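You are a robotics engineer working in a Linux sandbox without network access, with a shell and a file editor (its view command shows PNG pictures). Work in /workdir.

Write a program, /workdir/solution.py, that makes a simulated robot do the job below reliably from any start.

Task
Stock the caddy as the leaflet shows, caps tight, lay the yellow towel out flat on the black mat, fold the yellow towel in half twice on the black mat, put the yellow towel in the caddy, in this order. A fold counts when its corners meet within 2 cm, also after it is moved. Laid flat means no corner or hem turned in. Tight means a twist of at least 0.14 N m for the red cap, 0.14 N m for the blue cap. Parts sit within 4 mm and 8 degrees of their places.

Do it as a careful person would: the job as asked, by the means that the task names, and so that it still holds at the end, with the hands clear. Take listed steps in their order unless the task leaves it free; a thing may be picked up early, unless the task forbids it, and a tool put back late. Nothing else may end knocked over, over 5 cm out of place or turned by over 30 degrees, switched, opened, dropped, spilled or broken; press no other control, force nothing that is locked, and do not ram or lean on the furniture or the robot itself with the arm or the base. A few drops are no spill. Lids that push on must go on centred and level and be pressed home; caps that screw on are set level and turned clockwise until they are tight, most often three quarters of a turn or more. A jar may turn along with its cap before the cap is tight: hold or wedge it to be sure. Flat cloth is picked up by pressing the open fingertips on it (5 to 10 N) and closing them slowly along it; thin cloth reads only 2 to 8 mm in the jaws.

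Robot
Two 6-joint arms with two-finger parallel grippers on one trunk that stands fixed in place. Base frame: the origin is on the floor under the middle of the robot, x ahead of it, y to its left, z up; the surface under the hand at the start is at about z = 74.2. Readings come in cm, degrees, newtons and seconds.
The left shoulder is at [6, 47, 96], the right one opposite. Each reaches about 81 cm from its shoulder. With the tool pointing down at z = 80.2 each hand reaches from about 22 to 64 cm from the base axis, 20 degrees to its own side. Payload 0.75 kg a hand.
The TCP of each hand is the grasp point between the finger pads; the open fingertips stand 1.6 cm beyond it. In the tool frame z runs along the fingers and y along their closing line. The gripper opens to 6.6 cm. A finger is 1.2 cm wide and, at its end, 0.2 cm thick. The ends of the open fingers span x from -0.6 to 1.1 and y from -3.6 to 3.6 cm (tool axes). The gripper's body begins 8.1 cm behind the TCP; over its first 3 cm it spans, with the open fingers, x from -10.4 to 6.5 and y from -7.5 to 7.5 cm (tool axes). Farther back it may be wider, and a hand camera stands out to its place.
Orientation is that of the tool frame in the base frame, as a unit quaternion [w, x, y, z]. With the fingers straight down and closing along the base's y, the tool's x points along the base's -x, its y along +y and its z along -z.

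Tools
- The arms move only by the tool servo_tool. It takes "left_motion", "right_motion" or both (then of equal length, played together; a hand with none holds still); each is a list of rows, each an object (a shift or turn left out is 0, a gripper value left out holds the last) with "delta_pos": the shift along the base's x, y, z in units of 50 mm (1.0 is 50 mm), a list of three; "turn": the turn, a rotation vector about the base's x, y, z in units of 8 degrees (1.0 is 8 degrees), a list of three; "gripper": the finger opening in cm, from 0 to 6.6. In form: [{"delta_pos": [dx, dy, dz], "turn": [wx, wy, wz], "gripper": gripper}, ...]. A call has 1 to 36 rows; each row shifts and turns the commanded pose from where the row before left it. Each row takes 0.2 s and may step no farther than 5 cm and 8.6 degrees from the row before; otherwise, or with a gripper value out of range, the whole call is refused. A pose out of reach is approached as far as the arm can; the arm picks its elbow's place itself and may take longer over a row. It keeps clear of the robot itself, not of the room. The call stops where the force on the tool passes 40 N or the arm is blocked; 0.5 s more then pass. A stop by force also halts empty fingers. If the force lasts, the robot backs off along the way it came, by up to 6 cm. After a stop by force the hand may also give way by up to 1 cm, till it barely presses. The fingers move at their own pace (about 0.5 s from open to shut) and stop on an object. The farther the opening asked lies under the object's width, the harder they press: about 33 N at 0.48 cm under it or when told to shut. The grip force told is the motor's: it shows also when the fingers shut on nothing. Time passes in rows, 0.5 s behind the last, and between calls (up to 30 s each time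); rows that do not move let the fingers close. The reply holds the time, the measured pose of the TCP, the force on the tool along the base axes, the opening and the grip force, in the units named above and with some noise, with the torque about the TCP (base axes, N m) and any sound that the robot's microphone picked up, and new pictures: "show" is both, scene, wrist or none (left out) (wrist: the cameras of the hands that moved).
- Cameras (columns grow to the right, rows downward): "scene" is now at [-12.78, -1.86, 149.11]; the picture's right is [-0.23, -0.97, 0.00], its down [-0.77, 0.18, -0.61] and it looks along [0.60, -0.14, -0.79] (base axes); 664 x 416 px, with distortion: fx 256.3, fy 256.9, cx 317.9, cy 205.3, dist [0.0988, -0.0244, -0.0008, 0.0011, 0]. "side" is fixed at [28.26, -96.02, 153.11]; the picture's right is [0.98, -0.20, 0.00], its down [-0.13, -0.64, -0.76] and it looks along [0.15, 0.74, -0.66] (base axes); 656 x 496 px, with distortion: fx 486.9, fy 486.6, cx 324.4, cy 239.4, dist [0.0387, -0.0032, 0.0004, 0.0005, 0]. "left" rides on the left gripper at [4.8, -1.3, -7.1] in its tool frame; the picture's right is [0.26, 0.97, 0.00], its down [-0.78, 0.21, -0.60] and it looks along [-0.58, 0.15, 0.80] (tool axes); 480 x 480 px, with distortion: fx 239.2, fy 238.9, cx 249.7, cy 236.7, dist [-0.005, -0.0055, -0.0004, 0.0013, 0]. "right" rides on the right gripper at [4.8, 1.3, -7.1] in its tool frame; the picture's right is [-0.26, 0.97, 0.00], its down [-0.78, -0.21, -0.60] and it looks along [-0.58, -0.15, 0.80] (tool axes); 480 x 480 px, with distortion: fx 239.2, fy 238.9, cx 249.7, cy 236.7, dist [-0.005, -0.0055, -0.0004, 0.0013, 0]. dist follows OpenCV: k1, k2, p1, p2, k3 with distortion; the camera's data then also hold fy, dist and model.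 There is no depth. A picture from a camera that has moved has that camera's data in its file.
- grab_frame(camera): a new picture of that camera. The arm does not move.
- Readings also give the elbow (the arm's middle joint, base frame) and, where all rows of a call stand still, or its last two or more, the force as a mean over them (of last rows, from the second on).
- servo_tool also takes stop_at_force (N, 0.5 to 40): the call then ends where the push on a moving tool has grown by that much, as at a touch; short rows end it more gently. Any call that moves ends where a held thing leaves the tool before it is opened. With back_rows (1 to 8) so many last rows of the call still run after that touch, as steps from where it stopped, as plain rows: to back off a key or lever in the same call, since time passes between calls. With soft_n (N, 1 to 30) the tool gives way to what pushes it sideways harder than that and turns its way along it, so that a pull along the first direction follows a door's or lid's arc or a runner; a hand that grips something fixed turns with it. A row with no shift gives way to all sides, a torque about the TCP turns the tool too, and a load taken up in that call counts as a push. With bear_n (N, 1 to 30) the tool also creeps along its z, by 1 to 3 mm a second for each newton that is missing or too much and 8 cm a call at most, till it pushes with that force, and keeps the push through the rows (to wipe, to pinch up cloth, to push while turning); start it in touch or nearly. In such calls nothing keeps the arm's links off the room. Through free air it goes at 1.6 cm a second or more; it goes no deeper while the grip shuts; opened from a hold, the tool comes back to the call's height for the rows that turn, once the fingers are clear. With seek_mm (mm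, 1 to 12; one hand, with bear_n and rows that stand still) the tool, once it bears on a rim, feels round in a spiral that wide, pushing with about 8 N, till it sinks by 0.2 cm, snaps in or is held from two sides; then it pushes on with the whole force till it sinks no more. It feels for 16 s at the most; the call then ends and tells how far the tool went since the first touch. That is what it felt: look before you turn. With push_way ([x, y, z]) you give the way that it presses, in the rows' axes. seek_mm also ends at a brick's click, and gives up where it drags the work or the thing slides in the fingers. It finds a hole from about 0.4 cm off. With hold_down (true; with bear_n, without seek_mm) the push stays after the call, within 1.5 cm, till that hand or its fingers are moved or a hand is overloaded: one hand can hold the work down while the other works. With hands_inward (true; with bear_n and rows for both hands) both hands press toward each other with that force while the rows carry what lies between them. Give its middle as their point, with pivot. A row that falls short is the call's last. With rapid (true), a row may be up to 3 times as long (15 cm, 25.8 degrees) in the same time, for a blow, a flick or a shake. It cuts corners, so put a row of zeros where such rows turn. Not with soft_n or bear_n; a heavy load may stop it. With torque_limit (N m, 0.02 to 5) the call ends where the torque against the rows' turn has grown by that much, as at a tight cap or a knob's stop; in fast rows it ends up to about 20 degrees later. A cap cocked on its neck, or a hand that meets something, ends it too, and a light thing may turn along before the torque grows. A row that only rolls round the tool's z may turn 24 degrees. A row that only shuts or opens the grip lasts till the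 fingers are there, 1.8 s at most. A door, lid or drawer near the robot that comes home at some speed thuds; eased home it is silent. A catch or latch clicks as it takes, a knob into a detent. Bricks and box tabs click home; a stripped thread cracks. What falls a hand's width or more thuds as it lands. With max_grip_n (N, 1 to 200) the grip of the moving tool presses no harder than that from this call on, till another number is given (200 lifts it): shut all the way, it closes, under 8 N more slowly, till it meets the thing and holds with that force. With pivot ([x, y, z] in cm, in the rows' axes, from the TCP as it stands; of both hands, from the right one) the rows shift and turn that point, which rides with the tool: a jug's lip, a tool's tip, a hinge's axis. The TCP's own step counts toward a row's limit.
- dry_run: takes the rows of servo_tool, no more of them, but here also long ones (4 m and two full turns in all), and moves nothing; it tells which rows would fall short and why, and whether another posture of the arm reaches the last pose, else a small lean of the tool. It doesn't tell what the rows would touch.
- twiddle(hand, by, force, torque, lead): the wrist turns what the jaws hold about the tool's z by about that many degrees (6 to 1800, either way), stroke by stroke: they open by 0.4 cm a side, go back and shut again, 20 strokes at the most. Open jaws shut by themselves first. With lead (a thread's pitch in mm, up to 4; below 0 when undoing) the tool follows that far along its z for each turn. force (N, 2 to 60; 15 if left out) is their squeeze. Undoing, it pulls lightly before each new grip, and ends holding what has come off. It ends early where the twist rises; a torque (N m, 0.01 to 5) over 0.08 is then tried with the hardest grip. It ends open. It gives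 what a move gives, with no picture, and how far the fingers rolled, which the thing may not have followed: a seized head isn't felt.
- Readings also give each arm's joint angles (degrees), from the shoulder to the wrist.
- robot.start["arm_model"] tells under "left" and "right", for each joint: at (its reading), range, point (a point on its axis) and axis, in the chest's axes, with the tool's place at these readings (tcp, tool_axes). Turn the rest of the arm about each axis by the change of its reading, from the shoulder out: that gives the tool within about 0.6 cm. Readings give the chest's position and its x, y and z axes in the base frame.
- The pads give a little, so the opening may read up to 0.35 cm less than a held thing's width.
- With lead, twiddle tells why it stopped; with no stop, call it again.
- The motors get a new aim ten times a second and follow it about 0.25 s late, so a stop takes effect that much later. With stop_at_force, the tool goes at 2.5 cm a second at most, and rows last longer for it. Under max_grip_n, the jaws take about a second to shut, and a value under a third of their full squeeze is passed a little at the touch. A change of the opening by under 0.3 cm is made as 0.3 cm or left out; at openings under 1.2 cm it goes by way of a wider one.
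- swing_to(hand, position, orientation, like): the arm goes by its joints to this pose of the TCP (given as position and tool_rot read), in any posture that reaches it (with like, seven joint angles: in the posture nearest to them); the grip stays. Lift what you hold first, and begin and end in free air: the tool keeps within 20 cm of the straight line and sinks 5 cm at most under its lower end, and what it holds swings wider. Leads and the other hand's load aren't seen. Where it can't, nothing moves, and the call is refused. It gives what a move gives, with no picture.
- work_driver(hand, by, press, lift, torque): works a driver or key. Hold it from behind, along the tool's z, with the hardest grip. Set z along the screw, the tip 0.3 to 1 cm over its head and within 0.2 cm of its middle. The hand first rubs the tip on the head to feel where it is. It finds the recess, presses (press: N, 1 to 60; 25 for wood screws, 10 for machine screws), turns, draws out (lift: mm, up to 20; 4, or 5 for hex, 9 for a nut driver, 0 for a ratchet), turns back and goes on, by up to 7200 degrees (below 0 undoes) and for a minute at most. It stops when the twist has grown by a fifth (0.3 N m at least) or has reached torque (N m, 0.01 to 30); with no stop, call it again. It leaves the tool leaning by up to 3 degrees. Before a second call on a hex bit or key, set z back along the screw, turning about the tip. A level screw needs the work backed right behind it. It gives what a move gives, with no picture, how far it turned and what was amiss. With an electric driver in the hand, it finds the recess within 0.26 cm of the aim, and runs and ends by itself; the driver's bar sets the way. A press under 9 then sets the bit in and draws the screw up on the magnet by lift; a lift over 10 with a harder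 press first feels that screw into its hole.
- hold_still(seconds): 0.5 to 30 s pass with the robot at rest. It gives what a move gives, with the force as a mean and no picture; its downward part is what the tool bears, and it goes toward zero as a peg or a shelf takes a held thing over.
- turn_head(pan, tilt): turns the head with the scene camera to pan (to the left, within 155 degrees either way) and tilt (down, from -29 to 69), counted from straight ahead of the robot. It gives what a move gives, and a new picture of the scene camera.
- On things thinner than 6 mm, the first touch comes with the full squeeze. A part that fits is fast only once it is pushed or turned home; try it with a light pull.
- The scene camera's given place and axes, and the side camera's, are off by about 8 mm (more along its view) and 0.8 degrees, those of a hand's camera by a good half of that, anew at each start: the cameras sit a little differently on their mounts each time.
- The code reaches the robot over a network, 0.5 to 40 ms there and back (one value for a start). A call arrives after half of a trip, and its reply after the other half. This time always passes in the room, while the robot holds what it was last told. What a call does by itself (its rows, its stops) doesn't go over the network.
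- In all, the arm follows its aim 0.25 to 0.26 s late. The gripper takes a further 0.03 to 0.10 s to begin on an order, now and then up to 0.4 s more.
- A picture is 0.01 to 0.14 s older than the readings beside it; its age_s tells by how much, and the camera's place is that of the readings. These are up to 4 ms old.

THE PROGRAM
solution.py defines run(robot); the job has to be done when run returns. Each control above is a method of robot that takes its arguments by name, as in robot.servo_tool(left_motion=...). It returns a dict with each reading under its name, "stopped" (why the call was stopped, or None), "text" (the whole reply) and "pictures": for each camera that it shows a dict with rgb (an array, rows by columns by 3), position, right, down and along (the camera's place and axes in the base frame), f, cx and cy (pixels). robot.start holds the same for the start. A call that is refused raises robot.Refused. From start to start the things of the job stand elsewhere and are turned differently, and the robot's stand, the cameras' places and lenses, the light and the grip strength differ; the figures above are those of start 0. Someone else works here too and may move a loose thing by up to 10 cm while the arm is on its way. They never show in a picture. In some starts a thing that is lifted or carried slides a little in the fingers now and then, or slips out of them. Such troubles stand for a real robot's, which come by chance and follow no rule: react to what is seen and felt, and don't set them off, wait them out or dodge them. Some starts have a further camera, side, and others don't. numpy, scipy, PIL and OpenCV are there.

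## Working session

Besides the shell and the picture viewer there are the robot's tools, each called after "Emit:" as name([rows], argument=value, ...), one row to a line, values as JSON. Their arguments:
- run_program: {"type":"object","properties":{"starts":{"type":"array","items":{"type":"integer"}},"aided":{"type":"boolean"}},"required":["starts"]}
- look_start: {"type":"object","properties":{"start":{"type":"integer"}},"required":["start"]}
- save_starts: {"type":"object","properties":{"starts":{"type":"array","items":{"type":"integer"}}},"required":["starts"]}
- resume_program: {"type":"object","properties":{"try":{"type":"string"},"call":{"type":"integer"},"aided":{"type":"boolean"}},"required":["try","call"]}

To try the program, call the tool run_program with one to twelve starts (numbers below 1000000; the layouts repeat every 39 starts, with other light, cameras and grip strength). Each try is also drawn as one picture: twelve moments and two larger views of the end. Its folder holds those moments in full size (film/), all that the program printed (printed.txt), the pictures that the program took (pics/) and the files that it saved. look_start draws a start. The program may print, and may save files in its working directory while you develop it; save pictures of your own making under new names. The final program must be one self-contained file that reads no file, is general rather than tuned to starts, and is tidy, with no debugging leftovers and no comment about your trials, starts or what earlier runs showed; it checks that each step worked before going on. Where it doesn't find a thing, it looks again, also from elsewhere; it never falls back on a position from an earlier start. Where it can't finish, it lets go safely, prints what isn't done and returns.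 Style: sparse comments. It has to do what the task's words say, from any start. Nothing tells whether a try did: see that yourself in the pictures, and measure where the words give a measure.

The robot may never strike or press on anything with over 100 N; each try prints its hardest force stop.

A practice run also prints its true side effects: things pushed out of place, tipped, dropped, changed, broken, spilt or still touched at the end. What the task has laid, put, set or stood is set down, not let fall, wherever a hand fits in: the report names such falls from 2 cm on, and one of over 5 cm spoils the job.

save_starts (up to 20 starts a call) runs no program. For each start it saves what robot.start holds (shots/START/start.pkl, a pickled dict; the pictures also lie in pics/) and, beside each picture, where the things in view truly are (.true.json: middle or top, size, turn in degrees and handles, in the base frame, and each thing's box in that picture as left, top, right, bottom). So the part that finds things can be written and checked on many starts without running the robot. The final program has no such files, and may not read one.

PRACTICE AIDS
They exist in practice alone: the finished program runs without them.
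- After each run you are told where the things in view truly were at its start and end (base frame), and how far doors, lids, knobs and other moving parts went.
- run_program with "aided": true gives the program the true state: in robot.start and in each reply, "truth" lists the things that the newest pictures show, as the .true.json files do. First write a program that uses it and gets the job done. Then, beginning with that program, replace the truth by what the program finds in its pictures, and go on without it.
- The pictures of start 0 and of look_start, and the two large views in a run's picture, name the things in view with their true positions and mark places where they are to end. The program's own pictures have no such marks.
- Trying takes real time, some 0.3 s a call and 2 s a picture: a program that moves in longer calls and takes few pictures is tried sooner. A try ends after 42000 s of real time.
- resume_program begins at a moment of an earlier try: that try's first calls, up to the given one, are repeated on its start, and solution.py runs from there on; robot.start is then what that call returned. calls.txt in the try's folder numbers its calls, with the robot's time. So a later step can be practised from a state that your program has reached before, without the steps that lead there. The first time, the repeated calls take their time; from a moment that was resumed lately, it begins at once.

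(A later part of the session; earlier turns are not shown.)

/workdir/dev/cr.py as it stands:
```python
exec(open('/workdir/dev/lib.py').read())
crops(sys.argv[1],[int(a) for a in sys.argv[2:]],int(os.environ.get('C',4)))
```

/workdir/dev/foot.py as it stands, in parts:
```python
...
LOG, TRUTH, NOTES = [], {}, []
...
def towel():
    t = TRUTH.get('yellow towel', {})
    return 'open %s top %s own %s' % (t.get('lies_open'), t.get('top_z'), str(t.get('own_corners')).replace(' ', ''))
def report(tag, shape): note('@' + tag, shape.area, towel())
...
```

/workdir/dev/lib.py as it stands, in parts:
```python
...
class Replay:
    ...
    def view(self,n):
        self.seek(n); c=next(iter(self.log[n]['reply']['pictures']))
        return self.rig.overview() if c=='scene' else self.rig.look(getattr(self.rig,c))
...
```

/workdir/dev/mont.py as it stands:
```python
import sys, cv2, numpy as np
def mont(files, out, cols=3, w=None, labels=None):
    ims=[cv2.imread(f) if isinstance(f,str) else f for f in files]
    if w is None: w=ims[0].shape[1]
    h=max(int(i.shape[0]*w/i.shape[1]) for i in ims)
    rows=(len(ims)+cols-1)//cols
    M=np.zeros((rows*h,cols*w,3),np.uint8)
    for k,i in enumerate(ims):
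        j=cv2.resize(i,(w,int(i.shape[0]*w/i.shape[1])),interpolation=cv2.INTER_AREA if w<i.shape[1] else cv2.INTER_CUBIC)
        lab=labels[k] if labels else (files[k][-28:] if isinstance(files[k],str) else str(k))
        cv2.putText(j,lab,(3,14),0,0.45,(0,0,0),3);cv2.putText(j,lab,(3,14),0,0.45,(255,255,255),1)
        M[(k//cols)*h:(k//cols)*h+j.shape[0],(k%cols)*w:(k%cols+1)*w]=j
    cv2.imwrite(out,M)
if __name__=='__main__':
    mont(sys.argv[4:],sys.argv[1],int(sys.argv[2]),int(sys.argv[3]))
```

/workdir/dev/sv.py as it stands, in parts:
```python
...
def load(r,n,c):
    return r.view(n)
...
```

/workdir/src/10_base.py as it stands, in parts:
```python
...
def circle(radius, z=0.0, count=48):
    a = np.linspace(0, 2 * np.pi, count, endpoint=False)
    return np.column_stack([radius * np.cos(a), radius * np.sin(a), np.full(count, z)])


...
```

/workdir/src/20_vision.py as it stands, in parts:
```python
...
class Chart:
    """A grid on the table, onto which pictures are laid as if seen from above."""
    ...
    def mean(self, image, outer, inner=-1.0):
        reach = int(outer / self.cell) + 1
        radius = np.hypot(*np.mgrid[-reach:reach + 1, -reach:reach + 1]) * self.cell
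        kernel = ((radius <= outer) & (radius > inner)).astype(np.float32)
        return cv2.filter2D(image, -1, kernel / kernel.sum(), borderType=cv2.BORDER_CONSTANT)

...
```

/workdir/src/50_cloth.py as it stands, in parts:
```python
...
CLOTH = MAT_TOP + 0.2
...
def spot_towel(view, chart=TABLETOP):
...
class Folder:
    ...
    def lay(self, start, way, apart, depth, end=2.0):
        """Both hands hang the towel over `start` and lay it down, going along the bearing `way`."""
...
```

```bash
cd /workdir && cat > /tmp/a.py <<'E'
import pickle,numpy as np
np.set_printoptions(suppress=True,precision=2,linewidth=200)
from scipy.spatial.transform import Rotation as R
for s,a,b in ((4,195,230),(10,0,400)):
    L=pickle.load(open(f'runs/010_start{s}/log.pkl','rb'))
    for i,e in enumerate(L):
        if a<=i<=b and 'pivot' in e['args']:
            r=e['reply']; w,x,y,z=r['right_tool_rot']; M=R.from_quat([x,y,z,w]).as_matrix()
            print(i,np.array(e['args']['pivot']),'T',np.array(r['right_torque']),'Tz(tool) %.2f'%(-np.array(r['right_torque'])@M[:,2]),'F',np.array(r['right_ft_force']).round(),np.array(r['right_position']),np.array(r['right_joint angles'])[[4,5,6]],M[:2,2])
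for e in L[::-1]:
    t=[t for t in e['reply'].get('truth') or [] if 'cap' in t['name']]
    if t: print(t[0]); break
print([e['reply']['text'] for e in L if 'pivot' in e['args']][5])
E
python3 /tmp/a.py
```

```text
196 [-0.1  -0.09 -1.77] T [-0.08 -0.06  0.12] Tz(tool) 0.12 F [1. 1. 9.] [ 52.73 -50.44  83.77] [  1.1  62.  145.6] [-0.02  0.02]
202 [-0.04 -0.   -1.62] T [ 0.01 -0.02  0.03] Tz(tool) 0.03 F [-11.   1.  17.] [ 52.94 -50.35  83.48] [  -1.6   58.4 -107.2] [ 0.02 -0.03]
203 [-0.01 -0.03 -1.62] T [ 0.05 -0.14  0.06] Tz(tool) 0.06 F [-14.   1.  15.] [ 52.97 -50.23  83.34] [ -2.3  60.5 -56.6] [-0.   -0.03]
204 [-0.02 -0.02 -1.62] T [ 0.04 -0.17  0.05] Tz(tool) 0.05 F [-14.   2.  16.] [ 53.03 -50.29  83.22] [-1.6 62.4 -7.1] [-0.03 -0.02]
205 [-0.02 -0.01 -1.62] T [ 0.01 -0.28  0.22] Tz(tool) 0.22 F [-15.   1.  18.] [ 53.04 -50.35  83.18] [ 0.  63.2 40.3] [-0.04  0.  ]
206 [-0.02  0.   -1.62] T [-0.12  0.53  0.3 ] Tz(tool) 0.28 F [-2. -0. 18.] [ 53.   -50.44  83.15] [ 1.5 62.3 88.2] [-0.02  0.03]
207 [-0.01  0.01 -1.62] T [-0.13  0.47  0.23] Tz(tool) 0.21 F [-1. -1. 18.] [ 52.96 -50.42  83.15] [  2.   61.2 121.2] [-0.01  0.03]
213 [ 0.    0.05 -1.77] T [-0.02  0.13  0.01] Tz(tool) 0.01 F [-12.  -0.  16.] [ 53.09 -50.46  83.48] [  -1.4   57.8 -123.9] [ 0.03 -0.02]
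214 [ 0.08 -0.   -1.77] T [0.02 0.09 0.  ] Tz(tool) 0.00 F [-14.  -0.  16.] [ 53.03 -50.38  83.35] [ -2.9  59.  -89.4] [ 0.01 -0.04]
215 [ 0.07 -0.06 -1.77] T [ 0.05 -0.1   0.08] Tz(tool) 0.08 F [-17.   0.  16.] [ 52.96 -50.27  83.23] [ -3.   61.4 -56.5] [-0.02 -0.04]
216 [ 0.01 -0.08 -1.77] T [0.27 0.2  0.19] Tz(tool) 0.21 F [-16.  -0.  18.] [ 52.91 -50.19  83.21] [ -2.7  63.2 -24.8] [-0.04 -0.04]
217 [-0.03 -0.1  -1.77] T [ 0.04 -0.2   0.12] Tz(tool) 0.12 F [-17.   2.  17.] [ 53.1  -50.18  83.24] [-1.2 64.8  7.5] [-0.05 -0.02]
218 [-0.08 -0.07 -1.77] T [-0.07  0.29  0.16] Tz(tool) 0.15 F [-12.   1.  16.] [ 53.15 -50.3   83.25] [ 0.6 64.9 39.2] [-0.05  0.01]
219 [-0.1  -0.03 -1.77] T [-0.23  0.39  0.16] Tz(tool) 0.14 F [-7.  0. 18.] [ 53.19 -50.37  83.2 ] [ 1.5 64.1 71. ] [-0.04  0.03]
220 [-0.1   0.01 -1.77] T [-0.11  0.6   0.24] Tz(tool) 0.21 F [-3. -0. 19.] [ 53.16 -50.42  83.18] [  2.6  62.5 102.9] [-0.02  0.04]
221 [-0.08  0.05 -1.77] T [0.09 0.5  0.18] Tz(tool) 0.16 F [-3. -1. 18.] [ 53.14 -50.42  83.18] [  2.8  60.3 135.4] [0.   0.04]
228 [-0.08 -0.01 -1.73] T [-0.12  0.7   0.13] Tz(tool) 0.16 F [-5. -2. 19.] [ 53.41 -50.92  83.25] [  -2.    57.7 -124.2] [ 0.03 -0.03]
229 [-0.01 -0.03 -1.73] T [0.11 0.25 0.13] Tz(tool) 0.14 F [-11.  -6.  15.] [ 53.11 -52.15  83.01] [ -3.5  59.1 -89.2] [ 0.01 -0.05]
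230 [-0.02 -0.03 -1.73] T [ 0.05 -0.27 -0.04] Tz(tool) -0.05 F [-4.  0. -2.] [ 53.   -52.34  82.5 ] [ -3.4  59.  -88.3] [-0.   -0.05]
132 [ 0.13 -0.05 -1.78] T [-0.21  0.35  0.13] Tz(tool) 0.12 F [-0.  1. 11.] [ 52.71 -38.79  83.81] [ -0.1  64.6 149.2] [-0.04 -0.01]
140 [-0.    0.09 -1.6 ] T [ 0.01 -0.04  0.02] Tz(tool) 0.02 F [-9. -1. 16.] [ 52.72 -38.71  83.44] [  -1.1   60.2 -108.3] [ 0.01 -0.02]
141 [ 0.11  0.04 -1.59] T [-0.06  0.16  0.05] Tz(tool) 0.05 F [-10.  -1.  16.] [ 52.75 -38.64  83.33] [ -1.2  61.2 -58.1] [-0.   -0.02]
142 [ 0.11 -0.03 -1.59] T [-0.04  0.    0.04] Tz(tool) 0.04 F [-9. -2. 15.] [ 52.85 -38.64  83.24] [-0.6 62.2 -8.7] [-0.01 -0.01]
143 [ 0.06 -0.08 -1.59] T [-0.41  0.09  0.22] Tz(tool) 0.21 F [-8. -3. 19.] [ 52.92 -38.81  83.2 ] [ 0.4 62.5 39.6] [-0.02  0.  ]
144 [-0.03 -0.07 -1.6 ] T [-0.25  0.43  0.43] Tz(tool) 0.42 F [-3. -2. 18.] [ 52.85 -39.08  83.16] [ 0.7 61.8 87.6] [-0.01  0.01]
145 [-0.07 -0.01 -1.6 ] T [-0.08  0.48  0.4 ] Tz(tool) 0.39 F [-7. -3. 19.] [ 52.63 -39.05  83.14] [  0.7  61.6 120.9] [-0.02  0.01]
184 [ 0.07 -0.08 -1.8 ] T [0.03 0.31 0.07] Tz(tool) 0.06 F [6. 0. 9.] [ 52.83 -50.39  83.8 ] [  2.7  60.4 146.9] [0.01 0.04]
191 [ 0.01 -0.03 -1.62] T [-0.05 -0.15  0.01] Tz(tool) 0.01 F [-6.  0. 16.] [ 52.73 -50.17  83.47] [   0.1   60.2 -107.4] [-0.  0.]
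192 [ 0.   -0.02 -1.62] T [ 0.06 -0.08  0.  ] Tz(tool) 0.00 F [-4. -0. 17.] [ 52.76 -50.13  83.35] [  0.3  59.5 -57.5] [0.01 0.01]
193 [ 0.    0.01 -1.62] T [0.02 0.22 0.01] Tz(tool) 0.01 F [ 1.  0. 15.] [ 52.83 -50.24  83.27] [ 0.3 58.8 -7.5] [0.02 0.  ]
194 [ 0.03  0.04 -1.62] T [-0.38  0.27  0.44] Tz(tool) 0.45 F [-5. -1. 19.] [ 52.81 -50.35  83.22] [-0.4 58.7 39.7] [ 0.01 -0.01]
195 [ 0.06  0.03 -1.62] T [-0.11  1.    0.46] Tz(tool) 0.47 F [ 3. -2. 18.] [ 52.68 -50.53  83.23] [-0.7 58.6 73.5] [ 0.01 -0.01]
{'name': 'red cap', 'centre': [52.7, -38.7, 82.8], 'size': [4.2, 4.2, 1.6], 'yaw': -138.0, 'tilt': 0, 'foot_top_z': [82.0, 83.6]}
clock: 183.0
left_position: [21.17, 53.56, 105.68]
left_tool_rot: [-0.012, -0.129, 0.991, -0.019]
left_ft_force: [-1.0, -0.4, 0.7]
left_torque: [0.04, 0.04, -0.02]
left_grip_width: 6.59
left_finger_force: 0.0
left_joint angles: [-25.4, -35.9, 0.0, 122.3, 1.6, 95.5, -10.4]
left_elbow: [-5.51, 41.49, 123.79]
right_position: [52.85, -39.08, 83.16]
right_tool_rot: [-0.008, 0.633, 0.774, -0.002]
right_ft_force: [-3.4, -2.4, 18.4]
right_still pressing with: 15
right_torque: [-0.25, 0.43, 0.43]
right_grip_width: 4.07
right_finger_force: 30.3
right_joint angles: [9.3, 33.6, 0.0, 85.5, 0.7, 61.8, 87.6]
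right_elbow: [27.31, -43.5, 117.7]
right joints allow a turn about the tool's z of: [80.0, -260.0]
chest position: [-0.05, 0.01, 96.0]
chest axes: [[1.0, 0.0, 0.0006], [0.0, 1.0, -0.0002], [-0.0006, 0.0002, 1.0]]
head pan, tilt: [-6.0, 47.9]
```

```bash
cd /workdir && for s in 0 1 2 3 5 7 8 9 10 11; do echo "== $s"; grep -E "^[0-9]+ (state|kite|second|FAIL|@survey|OPT|EXC)" runs/010_start$s/notes.txt | awk '{ if($2=="@survey") printf "\n  %s S open=%s ",$1,$5; else if($2=="state") {$1="";$2=""; printf "%s",$0} else if($2=="kite") printf " K%s/a%s",$3,$NF; else if($2=="second") printf " 2nd a%s d%s",$(NF-1),$NF; else if($2=="FAIL") printf " FAIL(%s %s %s %s)",$3,$6,$9,$10; else printf "%s %s %s %s",$7,$8,$9,$10}' | sed 's/\.[0-9][0-9]\([] ]\)/\1/g' | cut -c1-200; echo; done
```

```text
== 0
'yaw': 30, 'rounds': 5,
  202 S open=0.2   232 -8 [24 10 18 5] [18 14] [106 149 128 126] 4 False K18.96/a89 FAIL(the can't towel )
  225 S open=0.2   230 -23 [25 1 26 4] [18 18] [107 88 133 128] 9 False K38.35/a89 2nd a119 d26.72
  280 S open=0.3   312 19 [14 30 2 29] [21 21] [132 104 114 155] 3 True K36.15/a139 K62.33/a117 2nd a112 d58 FAIL(stopped 2 the force)
  348 S open=0   285 -8 [9 15 14 20] [16 13] [90 143 126 120] 4 False FAIL(stopped 2 the force)
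  355 S open=0   288 -7 [13 11 15 19] [15 13] [108 150 146 121] 2 False K26.58/a153 K35.18/a119 K40.95/a124 2nd a109 d27.26last): File "solution.py", line

== 1
'yaw': 30, 'rounds': 5,
  204 S open=0   259 19 [14 10 21 13] [17 12] [123 151 96 144] 3 False K39.05/a95 2nd a111 d27.70
  258 S open=0   896 1 [32 27 27 27] [28 28] [129 131 105 120] 2 True FAIL(stopped 2 the held)
  278 S open=0   870 -0 [30 29 28 28] [29 29] [121 100 91 96] 1 True
  306 S open=0   947 0 [30 32 28 29] [29 30] [119 104 126 92] 1 True
  333 S open=0   958 0 [29 31 30 30] [30 30] [116 105 115 73] 1 Truelast): File "solution.py", line

== 2
'yaw': 30, 'rounds': 5,
  211 S open=0   254 -4 [23 9 18 9] [17 15] [120 129 132 125] 3 False K38.13/a97 2nd a118 d27.01
  266 S open=0   611 5 [23 24 24 29] [25 25] [111 106 80 104] 3 False K33.98/a156 K41.49/a86 2nd a119 d29.15
  341 S open=0   809 -4 [24 30 26 32] [26 30] [127 82 91 114] 3 False
  366 S open=0   759 6 [28 26 23 28] [26 26] [123 141 150 108] 2 False
  391 S open=0   760 9 [28 26 23 26] [26 26] [118 130 147 108] 2 Falselast): File "solution.py", line

== 3
'yaw': 0, 'rounds': 5,
  227 S open=0   281 -26 [26 4 24 9] [18 18] [116 142 151 133] 4 False K37.27/a136 2nd a142 d25.75
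  282 S open=0   707 0 [18 30 26 33] [28 25] [150 75 94 140] 3 False K50.24/a100 2nd a152 d51 FAIL(stopped 1 the force)
  340 S open=0   304 -3 [18 20 7 20] [17 15] [128 156 123 141] 1 False K31.21/a118 K37.65/a129 2nd a140 d27.71
  416 S open=0   734 -2 [19 31 27 32] [25 29] [133 69 105 113] 2 False FAIL(the not fingers )
  427 S open=0   741 -1 [18 31 27 32] [25 29] [133 74 111 114] 2 False K42.65/a114 2nd a136 d28.65last): File "solution.py", line

== 5
'yaw': 30, 'rounds': 5,
  225 S open=0   233 -3 [22 14 18 5] [17 13] [121 126 116 129] 2 False K38.87/a135 2nd a144 d30.87
  280 S open=0   397 -21 [17 12 26 28] [23 16] [144 128 70 130] 4 False K31.59/a130 K39.34/a119 2nd a111 d29.21
  356 S open=0   970 0 [31 28 28 32] [31 28] [116 109 108 120] 1 False FAIL(the not fingers )
  376 S open=0   976 5 [29 29 30 32] [30 30] [118 92 111 109] 2 False FAIL(stopped 18 the held)
  403 S open=0   807 -6 [27 20 28 31] [24 28] [149 115 119 117] 3 Truelast): File "solution.py", line

== 7
'yaw': 0, 'rounds': 5,
  211 S open=0   215 -21 [22 2 20 10] [14 16] [121 129 125 132] 4 False K39.04/a135 2nd a167 d29.41
  266 S open=0   385 -40 [31 22 6 27] [19 21] [102 144 138 98] 4 False FAIL(stopped 21 the held)
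  279 S open=0   240 5 [19 7 17 10] [13 15] [116 110 135 153] 3 False K28.66/a153 K31.69/a133 K41.61/a124 2nd a156 d31.68
  376 S open=0   456 24 [18 37 2 31] [26 22] [104 116 91 173] 8 True K36.01/a146 K38.93/a116 2nd a119 d30.44
  452 S open=0   842 5 [25 31 27 30] [29 28] [123 84 101 129] 2 Truelast): File "solution.py", line

== 8
'yaw': 30, 'rounds': 5,
  198 S open=0   208 0 [22 11 18 2] [16 13] [114 147 102 125] 4 False K39.50/a126 2nd a117 d27.83
  253 S open=0   624 0 [17 27 28 26] [26 23] [130 106 97 131] 2 False K53.06/a132 2nd a132 d38.82
  308 S open=0   406 -32 [18 18 13 30] [21 18] [123 151 76 161] 4 True K39.02/a99 2nd a111 d27.78
  363 S open=0   935 -6 [31 30 26 30] [30 28] [123 110 112 105] 1 False
  388 S open=0   912 0 [31 27 30 27] [28 29] [116 120 133 118] 1 False FAIL(stopped 2 the held)last): File "solution.py", line

== 9
'yaw': 0, 'rounds': 5,
  210 S open=0.2   221 0 [24 4 19 10] [13 18] [126 119 153 128] 3 False K29.54/a123 K39.99/a135 2nd a121 d23.57
  286 S open=0   879 -3 [31 31 24 28] [29 28] [124 74 123 136] 3 False
  311 S open=0   893 -2 [31 31 24 28] [29 28] [121 73 102 135] 4 False FAIL(stopped 2 the held)
  331 S open=0   874 1 [30 28 29 26] [28 28] [114 74 135 128] 2 False FAIL(the not fingers )
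  351 S open=0   868 4 [29 27 29 26] [28 28] [122 76 149 132] 2 False FAIL(stopped 2 the held)last): File "solution.py", line

== 10
'yaw': 0, 'rounds': 5,
  200 S open=0.2   236 -45 [4 22 15 19] [14 17] [143 114 103 136] 1 False K41.89/a122 2nd a112 d29.97
  254 S open=0   747 0 [20 29 26 32] [30 24] [123 108 78 136] 2 True K42.06/a116 2nd a114 d30.51
  309 S open=0   985 -7 [31 28 29 32] [30 29] [114 103 114 119] 1 False
  335 S open=0.9   1007 -4 [31 28 29 32] [31 29] [117 102 109 121] 1 False
  362 S open=0   1071 0 [31 30 31 32] [31 31] [135 116 111 119] 1 Truelast): File "solution.py", line

== 11
'yaw': 0, 'rounds': 5,
  203 S open=0   215 2 [21 15 14 7] [18 10] [109 110 109 143] 3 False K35.99/a153 K61.29/a130 2nd a98 d57.26
  279 S open=0.3   311 -14 [11 31 2 29] [23 20] [105 145 84 127] 7 False FAIL(stopped 15 the held)
  292 S open=0   304 9 [23 16 13 16] [15 18] [136 132 149 119] 3 True K40.66/a136 2nd a116 d29 FAIL(stopped 6 the held)
  347 S open=0   482 -17 [27 13 29 8] [19 23] [167 127 143 118] 6 True K41.60/a98 2nd a122 d28.32
  402 S open=0   718 4 [18 32 28 31] [29 25] [123 106 81 133] 2 True K43.37/a99 2nd a114 d29.34last): File "solution.py", line
```

```bash
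cd /workdir && cat dev/lib.py dev/ed.py dev/mk.py dev/mke.py && sed -n 1,400p src/20_vision.py | grep -nE "^(def|class|    def)" 
```

```text
import sys, glob, pickle, json, os
sys.path.insert(0,'/workdir/dev')
from mont import mont
for _f in sorted(glob.glob('/workdir/src/[1-8]*.py')):
    exec(compile(open(_f).read(),_f,'exec'))
np.set_printoptions(suppress=True,precision=2,linewidth=200)
def rawpose(p): return Pose(np.array(p['position'],float),Rotation.from_matrix(np.column_stack([p['right'],p['down'],p['along']])).as_matrix())
def rawview(p): return View(p,rawpose(p),colour_cast(p['rgb']))
def shot(s): return pickle.load(open(f'/workdir/shots/{s}/start.pkl','rb'))
def truths(s,c='scene'): return {t['name']:t for t in json.load(open(f'/workdir/shots/{s}/pics/000_{c}.true.json'))['things']}
def show(v): return np.ascontiguousarray(np.clip(v.rgb[...,::-1],0,255).astype(np.uint8))
def dots(im,px,col=(0,255,255),r=1):
    for a in np.asarray(px).reshape(-1,2):
        if abs(a).max()<5000: cv2.circle(im,(int(a[0]*16),int(a[1]*16)),r*12,col,-1,cv2.LINE_AA,4)
    return im
_run_=None
def run(robot): pass
exec(compile(open('/workdir/dev/foot.py').read(),'foot','exec'))
ECHO=True
class Replay:
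    Refused=RuntimeError
    def __init__(self,name,quiet=True):
        global ECHO
        self.dir=f'/workdir/runs/{name}'; self.log=pickle.load(open(self.dir+'/log.pkl','rb')); self.n=0
        self.files={}
        for c in('left','right','scene','side'):
            ns=[n for n,e in enumerate(self.log) if c in e['reply']['pictures']]; fs=sorted(glob.glob(f'{self.dir}/pics/*_{c}.png'),key=lambda f:int(os.path.basename(f).split('_')[0]))
            assert len(ns)==len(fs),(c,len(ns),len(fs))
            for n,f in zip(ns,fs): self.files[n,c]=f
        self.start=self.reply(0); TRUTH.clear(); LOG.append({})
        self.rig=Rig(self); ECHO=not quiet
        f=self.dir+'/cal.pkl'
        if os.path.exists(f):
            d=pickle.load(open(f,'rb')); self.mat=Pose(*d['mat']); self.rig.scene_error,self.rig.scene_cast=d['scene']
            for a in self.rig.arms: a.offsets,m,a.cast=d[a.name]; a.mount=Pose(*m)
        else:
            self.mat=self.rig.calibrate(); d={'mat':tuple(self.mat),'scene':(self.rig.scene_error,self.rig.scene_cast)}
            for a in self.rig.arms: d[a.name]=(a.offsets,tuple(a.mount),a.cast)
            pickle.dump(d,open(f,'wb'))
        ECHO=True
    def reply(self,n):
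        r=dict(self.log[n]['reply']); r['pictures']={c:{**p,'rgb':np.ascontiguousarray(cv2.imread(self.files[n,c])[...,::-1])} for c,p in r['pictures'].items()}
        for t in r.get('truth') or []: TRUTH[t['name']]=t
        return r
    def __getattr__(self,name):
        def call(**k):
            self.n+=1; LOG.append({}); return self.reply(self.n)
        return call
    def seek(self,n):
        """state just before call n"""
        k=n-1
        while 'left_position' not in self.log[k]['reply']: k-=1
        self.rig.note(self.log[k]['reply']); self.n=n-1
        for e in self.log[:n]:
            for t in e['reply'].get('truth') or []: TRUTH[t['name']]=t
    def view(self,n):
        self.seek(n); c=next(iter(self.log[n]['reply']['pictures']))
        return self.rig.overview() if c=='scene' else self.rig.look(getattr(self.rig,c))
    def grabs(self,cam=None): return [n for n,e in enumerate(self.log) if e['call']=='grab_frame' and cam in(None,e['args']['camera'])]
def draw(v,edges,col=(0,255,255),im=None):
    im=show(v) if im is None else im
    for e in edges: dots(im,e[2],col)
    return im
def crops(run,items,cols=4,size=(400,300)):
    r=Replay(run); ims=[]
    for it in items:
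        n,box=(it,None) if isinstance(it,int) else it
        (c,f),=[(c,f) for (k,c),f in r.files.items() if k==n]
        im=cv2.imread(f); box=box or {'scene':(220,160,480,355),'side':(150,130,470,370)}.get(c,(0,0,480,360))
        im=cv2.resize(im[box[1]:box[3],box[0]:box[2]],size,interpolation=cv2.INTER_CUBIC); cv2.putText(im,f'{n} {c}',(4,14),0,.5,(255,255,255),1); ims.append(im)
    ims+=[0*ims[0]]*(-len(ims)%cols)
    cv2.imwrite('/workdir/v/a.png',np.vstack([np.hstack(ims[i:i+cols]) for i in range(0,len(ims),cols)]))
def sub(f,a,b,new):
    s=open(f).read(); i=s.index(a); j=s.index(b,i) if b else len(s); open(f,'w').write(s[:i]+new+s[j:])
def rep(f,a,b):
    s=open(f).read(); assert a in s,a; open(f,'w').write(s.replace(a,b))
B,V,G,P,C,M=['/workdir/src/'+n+'.py' for n in('10_base','20_vision','30_rig','40_parts','50_cloth','90_main')]
import sys
sys.argv=[sys.argv[0]]+sys.argv[1:]
_a=sys.argv[1:]
__name__='x'
exec(open('/workdir/dev/mock.py').read())
exec(open(_a[0]).read())
mx,my=(float(_a[1]),float(_a[2])) if len(_a)>2 else (44.5,-8)
m,rig,f=setup(mx,my,0)
m.x=np.column_stack([mx-19+m.uv[:,0],np.clip(-13,my-4,my+5)-16+m.uv[:,1],np.full(len(m.uv),74.35)]); m.v=0*m.x
ECHO=False
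try: go(rig,f.mat,f)
except Exception: traceback.print_exc()
print('\n'.join(n[:170] for n in NOTES if n.split()[1] not in('@shut','@down','@freed','@anchored','@swept','@ironed','pressed','sweep','open','grip','led'))); print('clock',m.clock,'gap',m.gap)
mont(m.film,'/workdir/v/mock.png',6,260)
def go(rig, mat, f):
    def find(self,view,within=3):
        px=view.project(self.point)[0]; ring=view.project(self.point+circle(2.5,0,12)); ok=[(0<=u<480 and 0<=v<480 and view.clear[int(v),int(u)]>0) for u,v in ring]
        note('line',self.point,px,sum(ok))
    Hold.find=find; OPT['worst']=0
    y=np.clip(-13,mat.p[1]-4,mat.p[1]+5); n=f.near
    sq=lambda x0,x1,y0,y1:[vec(x0,y0,CLOTH),vec(x1,y0,CLOTH),vec(x1,y1,CLOTH),vec(x0,y1,CLOTH)]
    m=rig.robot._r
    def put(c):
        m.x=np.column_stack([c[0][0]+m.uv[:,0]/32*(c[1][0]-c[0][0]),c[0][1]+m.uv[:,1]/32*(c[2][1]-c[0][1]),np.full(len(m.uv),74.35)]); m.v=0*m.x; return c
    f.fold_once(put(sq(n+3,n+35,y-16,y+16)),0); rig.park(*rig.arms)
    x=max(n+18,44); y=min(mat.p[1]+4.3,-17)
    f.fold_again(put(sq(x-16,x+16,y,y+16)),0); rig.park(*rig.arms)
    x=max(n+5,33)
    f.stow(put(sq(x,x+16,y,y+16)),0)
3:def colour_cast(rgb):
15:class View:
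18:    def __init__(self, picture, pose, cast):
40:    def project(self, points, pose=None):
51:    def rays(self, pixels):
56:    def on_plane(self, pixels, z):
60:    def hide(self, points, margin):
66:    def hide_fingers(self, hand, width):
72:class Chart:
75:    def __init__(self, low, high, cell):
80:    def lay(self, view, image, z):
85:    def mean(self, image, outer, inner=-1.0):
91:    def peak(self, score):
95:    def distance(self, point):
104:def outline(view, field, points, pose=None):
112:def silhouette(view, field, points, count=60):
117:def edge_hits(view, field, pixels, normals, reach):
130:def fit_edges(model, spread, reaches):
153:def fit_mount(view, width):
155:    def model(shift):
180:def spot_mat(view):
185:    def box(image, grow):
194:def mat_edges(view, mat, camera):
199:def spot_wells(view, chart=WORKTOP):
213:def fit_well(view, colour, guess, reaches=(12, 7, 4, 2.5)):
214:    def model(shift):
222:def cap_scores(view, chart, colour):
228:def bottle_scores(view, chart, colour):
238:def part_edges(view, part, foot, facing=None):
252:def fit_part(view, part, guess, spread=(0.8, 0.8, 0.3, 0.05, 0.05), reach=0.8):
258:    def foot(x):
266:class Part:
267:    def __init__(self, colour, kind):
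273:    def fills(self, arm):
276:    def spot(self, view, chart=WORKTOP):
```

```bash
cd /workdir && cat > dev/top.py <<'E'
# usage: top.py run_start:n,n,n ... : top-down charts of scene pictures with true corners
exec(open('/workdir/dev/lib.py').read())
ims=[];CELL=float(os.environ.get('CELL',0.2))
for a in sys.argv[1:]:
    run,ns=a.split(':'); r=Replay(run)
    if not ns[0].isdigit(): ns=','.join(l.split()[0] for l in open(r.dir+'/notes.txt') if l.split()[1:2] and l.split()[1] in ['@'+t for t in ns.split(',')])
    for n in filter(None,ns.split(',')):
        v=r.view(int(n)); s=spot_towel(v); c=s.inside.mean(0) if s else r.mat.p[:2]; ch=Chart(c-24,c+24,CELL)
        im=np.dstack([ch.lay(v,v.rgb[...,k].astype(np.float32),CLOTH) for k in (2,1,0)]); im=np.ascontiguousarray(np.clip(im,0,255).astype(np.uint8)[::-1,::-1])
        H=im.shape[0]; px=lambda p:(int(H-1-(p[1]-ch.low[1])/CELL),int(H-1-(p[0]-ch.low[0])/CELL))
        t=TRUTH.get('yellow towel',{})
        for k,p in enumerate(t.get('own_corners',[])): cv2.circle(im,px(p),2,(0,0,255) if p[2]<75.2 else (255,0,0),-1)
        cv2.putText(im,f"{run.split('start')[1]}:{n} {t.get('lies_open')}",(3,12),0,.42,(255,255,255),1); ims.append(im)
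cols=int(os.environ.get('C',6)); ims=[cv2.resize(i,ims[0].shape[1::-1]) for i in ims]; ims+=[0*ims[0]]*(-len(ims)%cols)
cv2.imwrite('/workdir/v/a.png',np.vstack([np.hstack(ims[i:i+cols]) for i in range(0,len(ims),cols)]))
E
python3 dev/top.py 010_start2:266,341,366,391 010_start9:286,311,351 010_start3:282,416 010_start1:258,278,306,333 010_start8:253,363,388 010_start5:280,356,376 010_start7:266,452 010_start10:254,309,362
```

```text
(no output)
```

View /workdir/v/a.png

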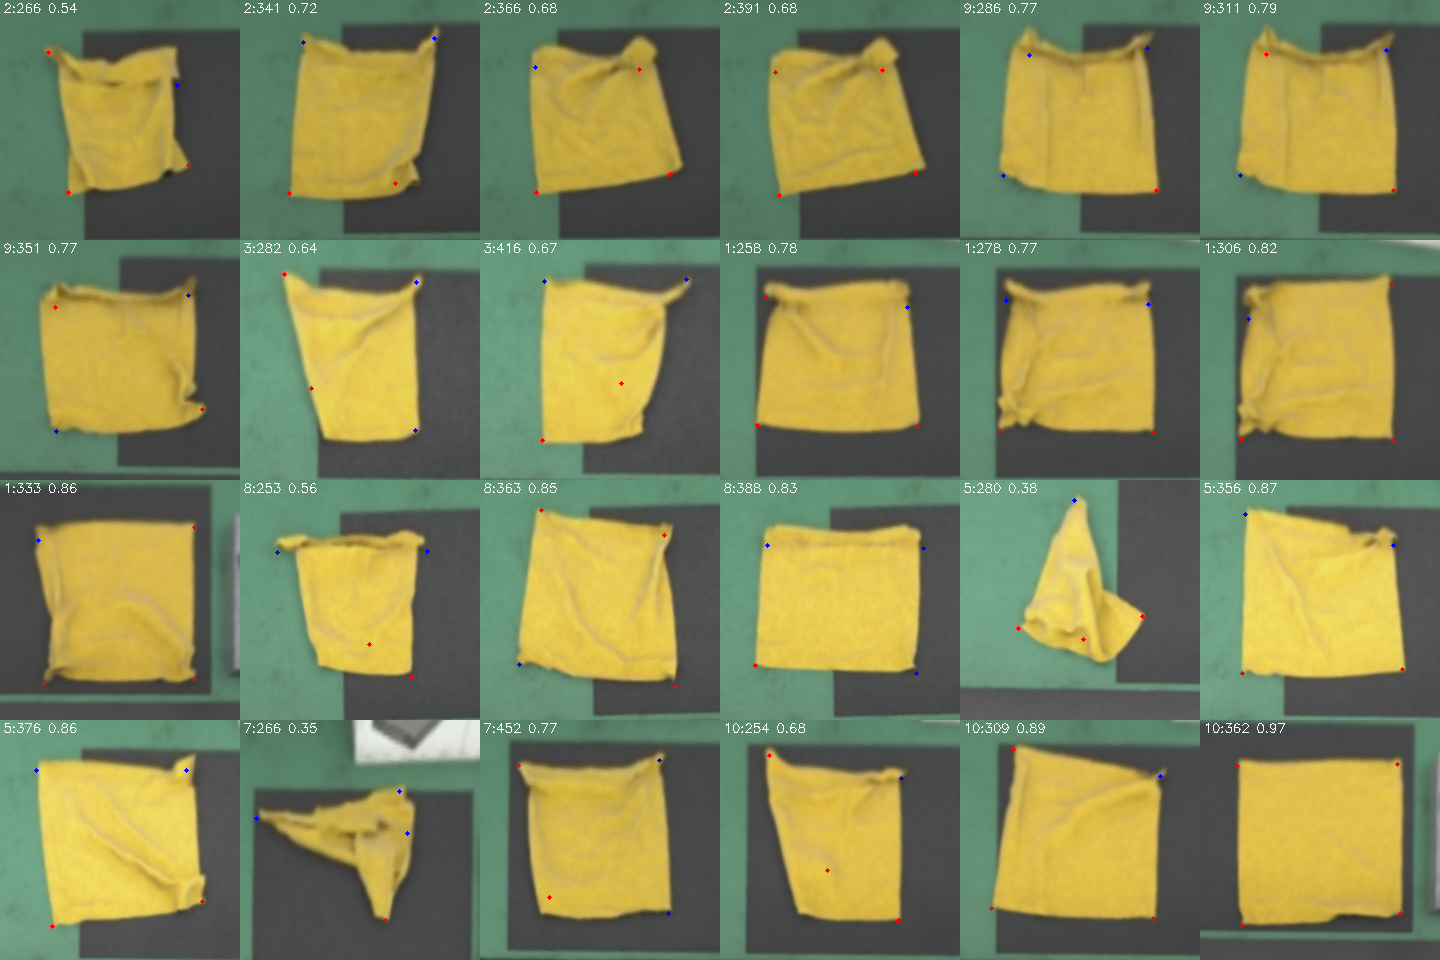

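```bash
cd /workdir && sed -n '/^class Hold/,/    def lead/p' dev/cloth_v1.py; cat dev/e10.py; grep -hE "^[0-9]+ (pinch|grip)" runs/010_start*/notes.txt | head -5; sed -n 1,100p src/20_vision.py
```

```text
class Hold:
    """A pinch by a corner or an edge; `way` is the bearing from that point of the rim into the cloth."""
    hover = 7.0

    def __init__(self, point, way, corner=True, inset=None, yaw=None, opening=4.0):
        self.point, self.way, self.corner, self.opening = point, way, corner, opening
        self.inset = (2.2 if corner else 1.3) * heading(way) if inset is None else inset
        self.yaw = way if yaw is None else yaw

    def standing(self, arm):
        return arm.standing(at_height(self.point + self.inset, MAT_TOP), self.yaw)

    def pose(self, arm):
        pose = self.standing(arm)[0]
        if pose is None:
            raise Failure(f"the {arm.name} hand can't reach the towel")
        return pose

    def find(self, view, within=3.5):
        shape = spot_towel(view, Chart(self.point - 9, self.point + 9, 0.1))
        point = shape and (shape.tip(self.way, self.point, within) if self.corner else shape.nearest(self.point))
        if shape is None or span(point, self.point) > within + 2:
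            raise Failure("the towel is not where it was")
        note("find", point - self.point, wrap(shape.around(point)[0] - self.way), shape.around(point)[1])  #dbg
        self.point = point


class Midway(Hold):
    """A pinch halfway between two points of the rim that closes along the line between them."""
    hover = 14.0

    def __init__(self, ends, yaw, inset, opening):
        super().__init__((ends[0].point + ends[1].point) / 2, yaw, False, inset * heading(yaw), yaw, opening)
        self.ends = ends

    def find(self, view):
        for end in self.ends:
            end.find(view)
        self.point = (self.ends[0].point + self.ends[1].point) / 2
        note("midway", self.ends[0].point, self.ends[1].point, self.point)  #dbg


def fingertips(arm):
    return arm.pose.at(TIP)


class Folder:
    def __init__(self, rig, mat, bay):
        self.rig, self.mat, self.bay = rig, mat, bay
        self.near = mat.p[0] - MAT_SIZE[0] / 2
        self.held = {}

    def survey(self):
        shape = self.rig.search(spot_towel, "towel")
        report("survey", shape)  #dbg
        return shape

    def glance(self):
        shape = spot_towel(self.rig.overview())
        if shape is None:
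            raise Failure("the towel is not in sight")
        report("glance", shape)  #dbg
        return shape

    def pinch(self, holds):
        rig = self.rig
        rig.travel({arm: hold.pose(arm).raised(hold.hover) for arm, hold in holds.items()}, 88, grip=WIDE_OPEN)
        for arm, hold in holds.items():
            hold.find(rig.look(arm))
        goals, opening = {arm: hold.pose(arm) for arm, hold in holds.items()}, next(iter(holds.values())).opening
        rig.steer({arm: goal.raised(3) for arm, goal in goals.items()}, grip=opening, step=2.0)
        rig.descend(goals, 1.4, 0.5)
        note("at", *(arm.pose.to(goal)[:3] for arm, goal in goals.items()), *(hold.standing(arm)[1] for arm, hold in holds.items()))  #dbg
        t0 = LOG[-1]["reply"].get("clock")  #dbg
        rig.press(holds, 6, 4)
        note("pressed", LOG[-1]["reply"]["clock"] - t0, *(arm.pose.to(goal)[:3] for arm, goal in goals.items()))  #dbg
        for arm, hold in holds.items():
            hold.inset = at_height(fingertips(arm) - hold.point, 0)
        for _ in range(4):
            widths = np.arange(min(opening, *(arm.width for arm in holds)) - 0.4, 1.25, -0.4)
            rows = [{"delta_pos": [0, 0, -0.002], "gripper": float(width)} for width in [*widths, 0, 0, 0, 0]]
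            rig.play({arm: [{"delta_pos": [0, 0, 0]}] * 2 + rows for arm in holds}, bear_n=6, push_way=DOWN, max_grip_n=200)
            note("shut", LOG[-1]["reply"]["clock"] - t0, *(arm.pose.to(goal)[:3] for arm, goal in goals.items()), *(arm.width for arm in holds), LOG[-1]["reply"]["stopped"])  #dbg
            if all(arm.width < 1.2 for arm in holds):
                break
        for arm, hold in holds.items():
            self.held[arm] = fingertips(arm), wrap(bearing(arm.pose.R[:, 1]) - 90 - arm.outward(hold.point))
            snap(rig, arm, "shut")  #dbg
        self.lead({arm: [(self.held[arm][0] + 3 * UP, None)] for arm in holds}, 1.5)

    def lead(self, ways, step=3.0):
def go(rig, mat, f):
    right = rig.right
    f.fold_once(*f.survey().corners())
    corners, ahead = f.survey().corners()
    note("half", vec(*(span(corners[k - 1], corners[k]) for k in range(4))), ahead, *corners)
    f.fold_again(corners, ahead)
    corners, ahead = f.survey().corners()
    note("quarter", vec(*(span(corners[k - 1], corners[k]) for k in range(4))), ahead, *corners)
    rig.travel({right: right.facing(vec(30, -10, 86))}, 90); snap(rig, right, 'end')
    f.stow(corners, ahead)
# ---------------------------------------------------------------- pictures

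def colour_cast(rgb):
    """The camera's tint, taken from the dark grey things in a picture."""
    pixels = cv2.blur(rgb, (3, 3)).reshape(-1, 3)[::5].astype(np.float32)
    tint = np.log(pixels + 4)
    tint -= tint.mean(1, keepdims=True)
    tint = tint[(pixels.mean(1) > 20) & (pixels.mean(1) < 100)]
    cast = np.zeros(3, np.float32)
    for tolerance in (0.2, 0.1, 0.06):
        cast = np.median(tint[abs(tint - cast).max(1) < tolerance], 0)
    return cast


class View:
    """A picture, the pose of its camera, and maps of how much each pixel is of each colour."""

    def __init__(self, picture, pose, cast):
        self.pose = pose
        self.K = np.array([[picture["f"], 0, picture["cx"]],
                           [0, picture.get("fy", picture["f"]), picture["cy"]], [0, 0, 1.0]])
        self.dist = np.array(picture.get("dist", [0.0] * 5), float)
        rgb = cv2.GaussianBlur(picture["rgb"].astype(np.float32), (0, 0), 0.7)
        self.rgb = rgb = (rgb + 4) / np.exp(cast)
        self.clear = np.ones(rgb.shape[:2], np.float32)
        r, g, b = rgb[..., 0], rgb[..., 1], rgb[..., 2]
        warm, cool, light = np.log(r / g), np.log(b / g), rgb.mean(2)
        self.share = {
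            "green": ramp(np.minimum(-0.55 * warm, -cool), 0.04, 0.11),
            "yellow": ramp(-cool, 0.3, 0.55) * ramp(warm, -0.2, -0.05) * ramp(warm, 0.65, 0.45),
            "red": ramp(warm, 0.2, 0.45) * ramp(cool, -0.55, -0.35),
            "blue": ramp(cool, 0.12, 0.28),
        }
        plain = 1 - np.minimum(sum(self.share.values()), 1)
        self.share["white"] = plain * ramp(light, 105, 140)
        self.share["dark"] = plain - self.share["white"]
        self.field = {"light": light, "white": rgb.min(2), "red": r - (g + b) / 2, "blue": b - (r + g) / 2,
                      "yellow": (r + g) / 2 - b, "not green": (r + b) / 2 - g, "shade": -light}

    def project(self, points, pose=None):
        c = (pose or self.pose).local(np.atleast_2d(points))
        depth = np.maximum(c[..., 2], 1e-3)
        x, y = c[..., 0] / depth, c[..., 1] / depth
        k1, k2, p1, p2, k3 = self.dist
        r2 = np.minimum(x * x + y * y, 3.0)
        scale = 1 + r2 * (k1 + r2 * (k2 + r2 * k3))
        u = x * scale + 2 * p1 * x * y + p2 * (r2 + 2 * x * x)
        v = y * scale + p1 * (r2 + 2 * y * y) + 2 * p2 * x * y
        return np.stack([u * self.K[0, 0] + self.K[0, 2], v * self.K[1, 1] + self.K[1, 2]], -1)

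    def rays(self, pixels):
        flat = cv2.undistortPointsIter(np.asarray(pixels, float).reshape(-1, 1, 2), self.K, self.dist,
                                       None, None, (3, 30, 1e-8)).reshape(-1, 2)
        return np.column_stack([flat, np.ones(len(flat))]) @ self.pose.R.T

    def on_plane(self, pixels, z):
        rays = self.rays(pixels)
        return self.pose.p + rays * ((z - self.pose.p[2]) / rays[:, 2])[:, None]

    def hide(self, points, margin):
        mask = np.zeros(self.clear.shape, np.uint8)
        pixels = np.clip(self.project(points), -4000, 4000).astype(np.int32)
        cv2.fillConvexPoly(mask, cv2.convexHull(pixels), 1)
        self.clear[cv2.dilate(mask, np.ones((2 * margin + 1,) * 2)) > 0] = 0

    def hide_fingers(self, hand, width):
        back = FINGER[[1, 2]] + 2.75 * (FINGER[[0, 3]] - FINGER[[1, 2]])
        for side in (1, -1):
            self.hide(hand.at((np.vstack([FINGER, back]) + vec(0, width / 2, 0)) * vec(1, side, 1)), 4)


class Chart:
    """A grid on the table, onto which pictures are laid as if seen from above."""

    def __init__(self, low, high, cell):
        self.low, self.cell = vec(*low[:2]), cell
        axes = [np.arange(low[i], high[i], cell) for i in (0, 1)]
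        self.xy = np.stack(np.meshgrid(*axes, indexing="ij"), -1)

    def lay(self, view, image, z):
        points = np.dstack([self.xy, np.full(self.xy.shape[:2], z)])
        pixels = np.clip(view.project(points), -9, 9999).astype(np.float32)
        return cv2.remap((image * view.clear).astype(np.float32), pixels, None, cv2.INTER_LINEAR)

    def mean(self, image, outer, inner=-1.0):
        reach = int(outer / self.cell) + 1
        radius = np.hypot(*np.mgrid[-reach:reach + 1, -reach:reach + 1]) * self.cell
        kernel = ((radius <= outer) & (radius > inner)).astype(np.float32)
        return cv2.filter2D(image, -1, kernel / kernel.sum(), borderType=cv2.BORDER_CONSTANT)

    def peak(self, score):
        index = np.unravel_index(score.argmax(), score.shape)
        return self.xy[index], float(score[index])

    def distance(self, point):
        return np.linalg.norm(self.xy - point[:2], axis=2)


WORKTOP = Chart((14, -88), (72, 58), 0.4)
```

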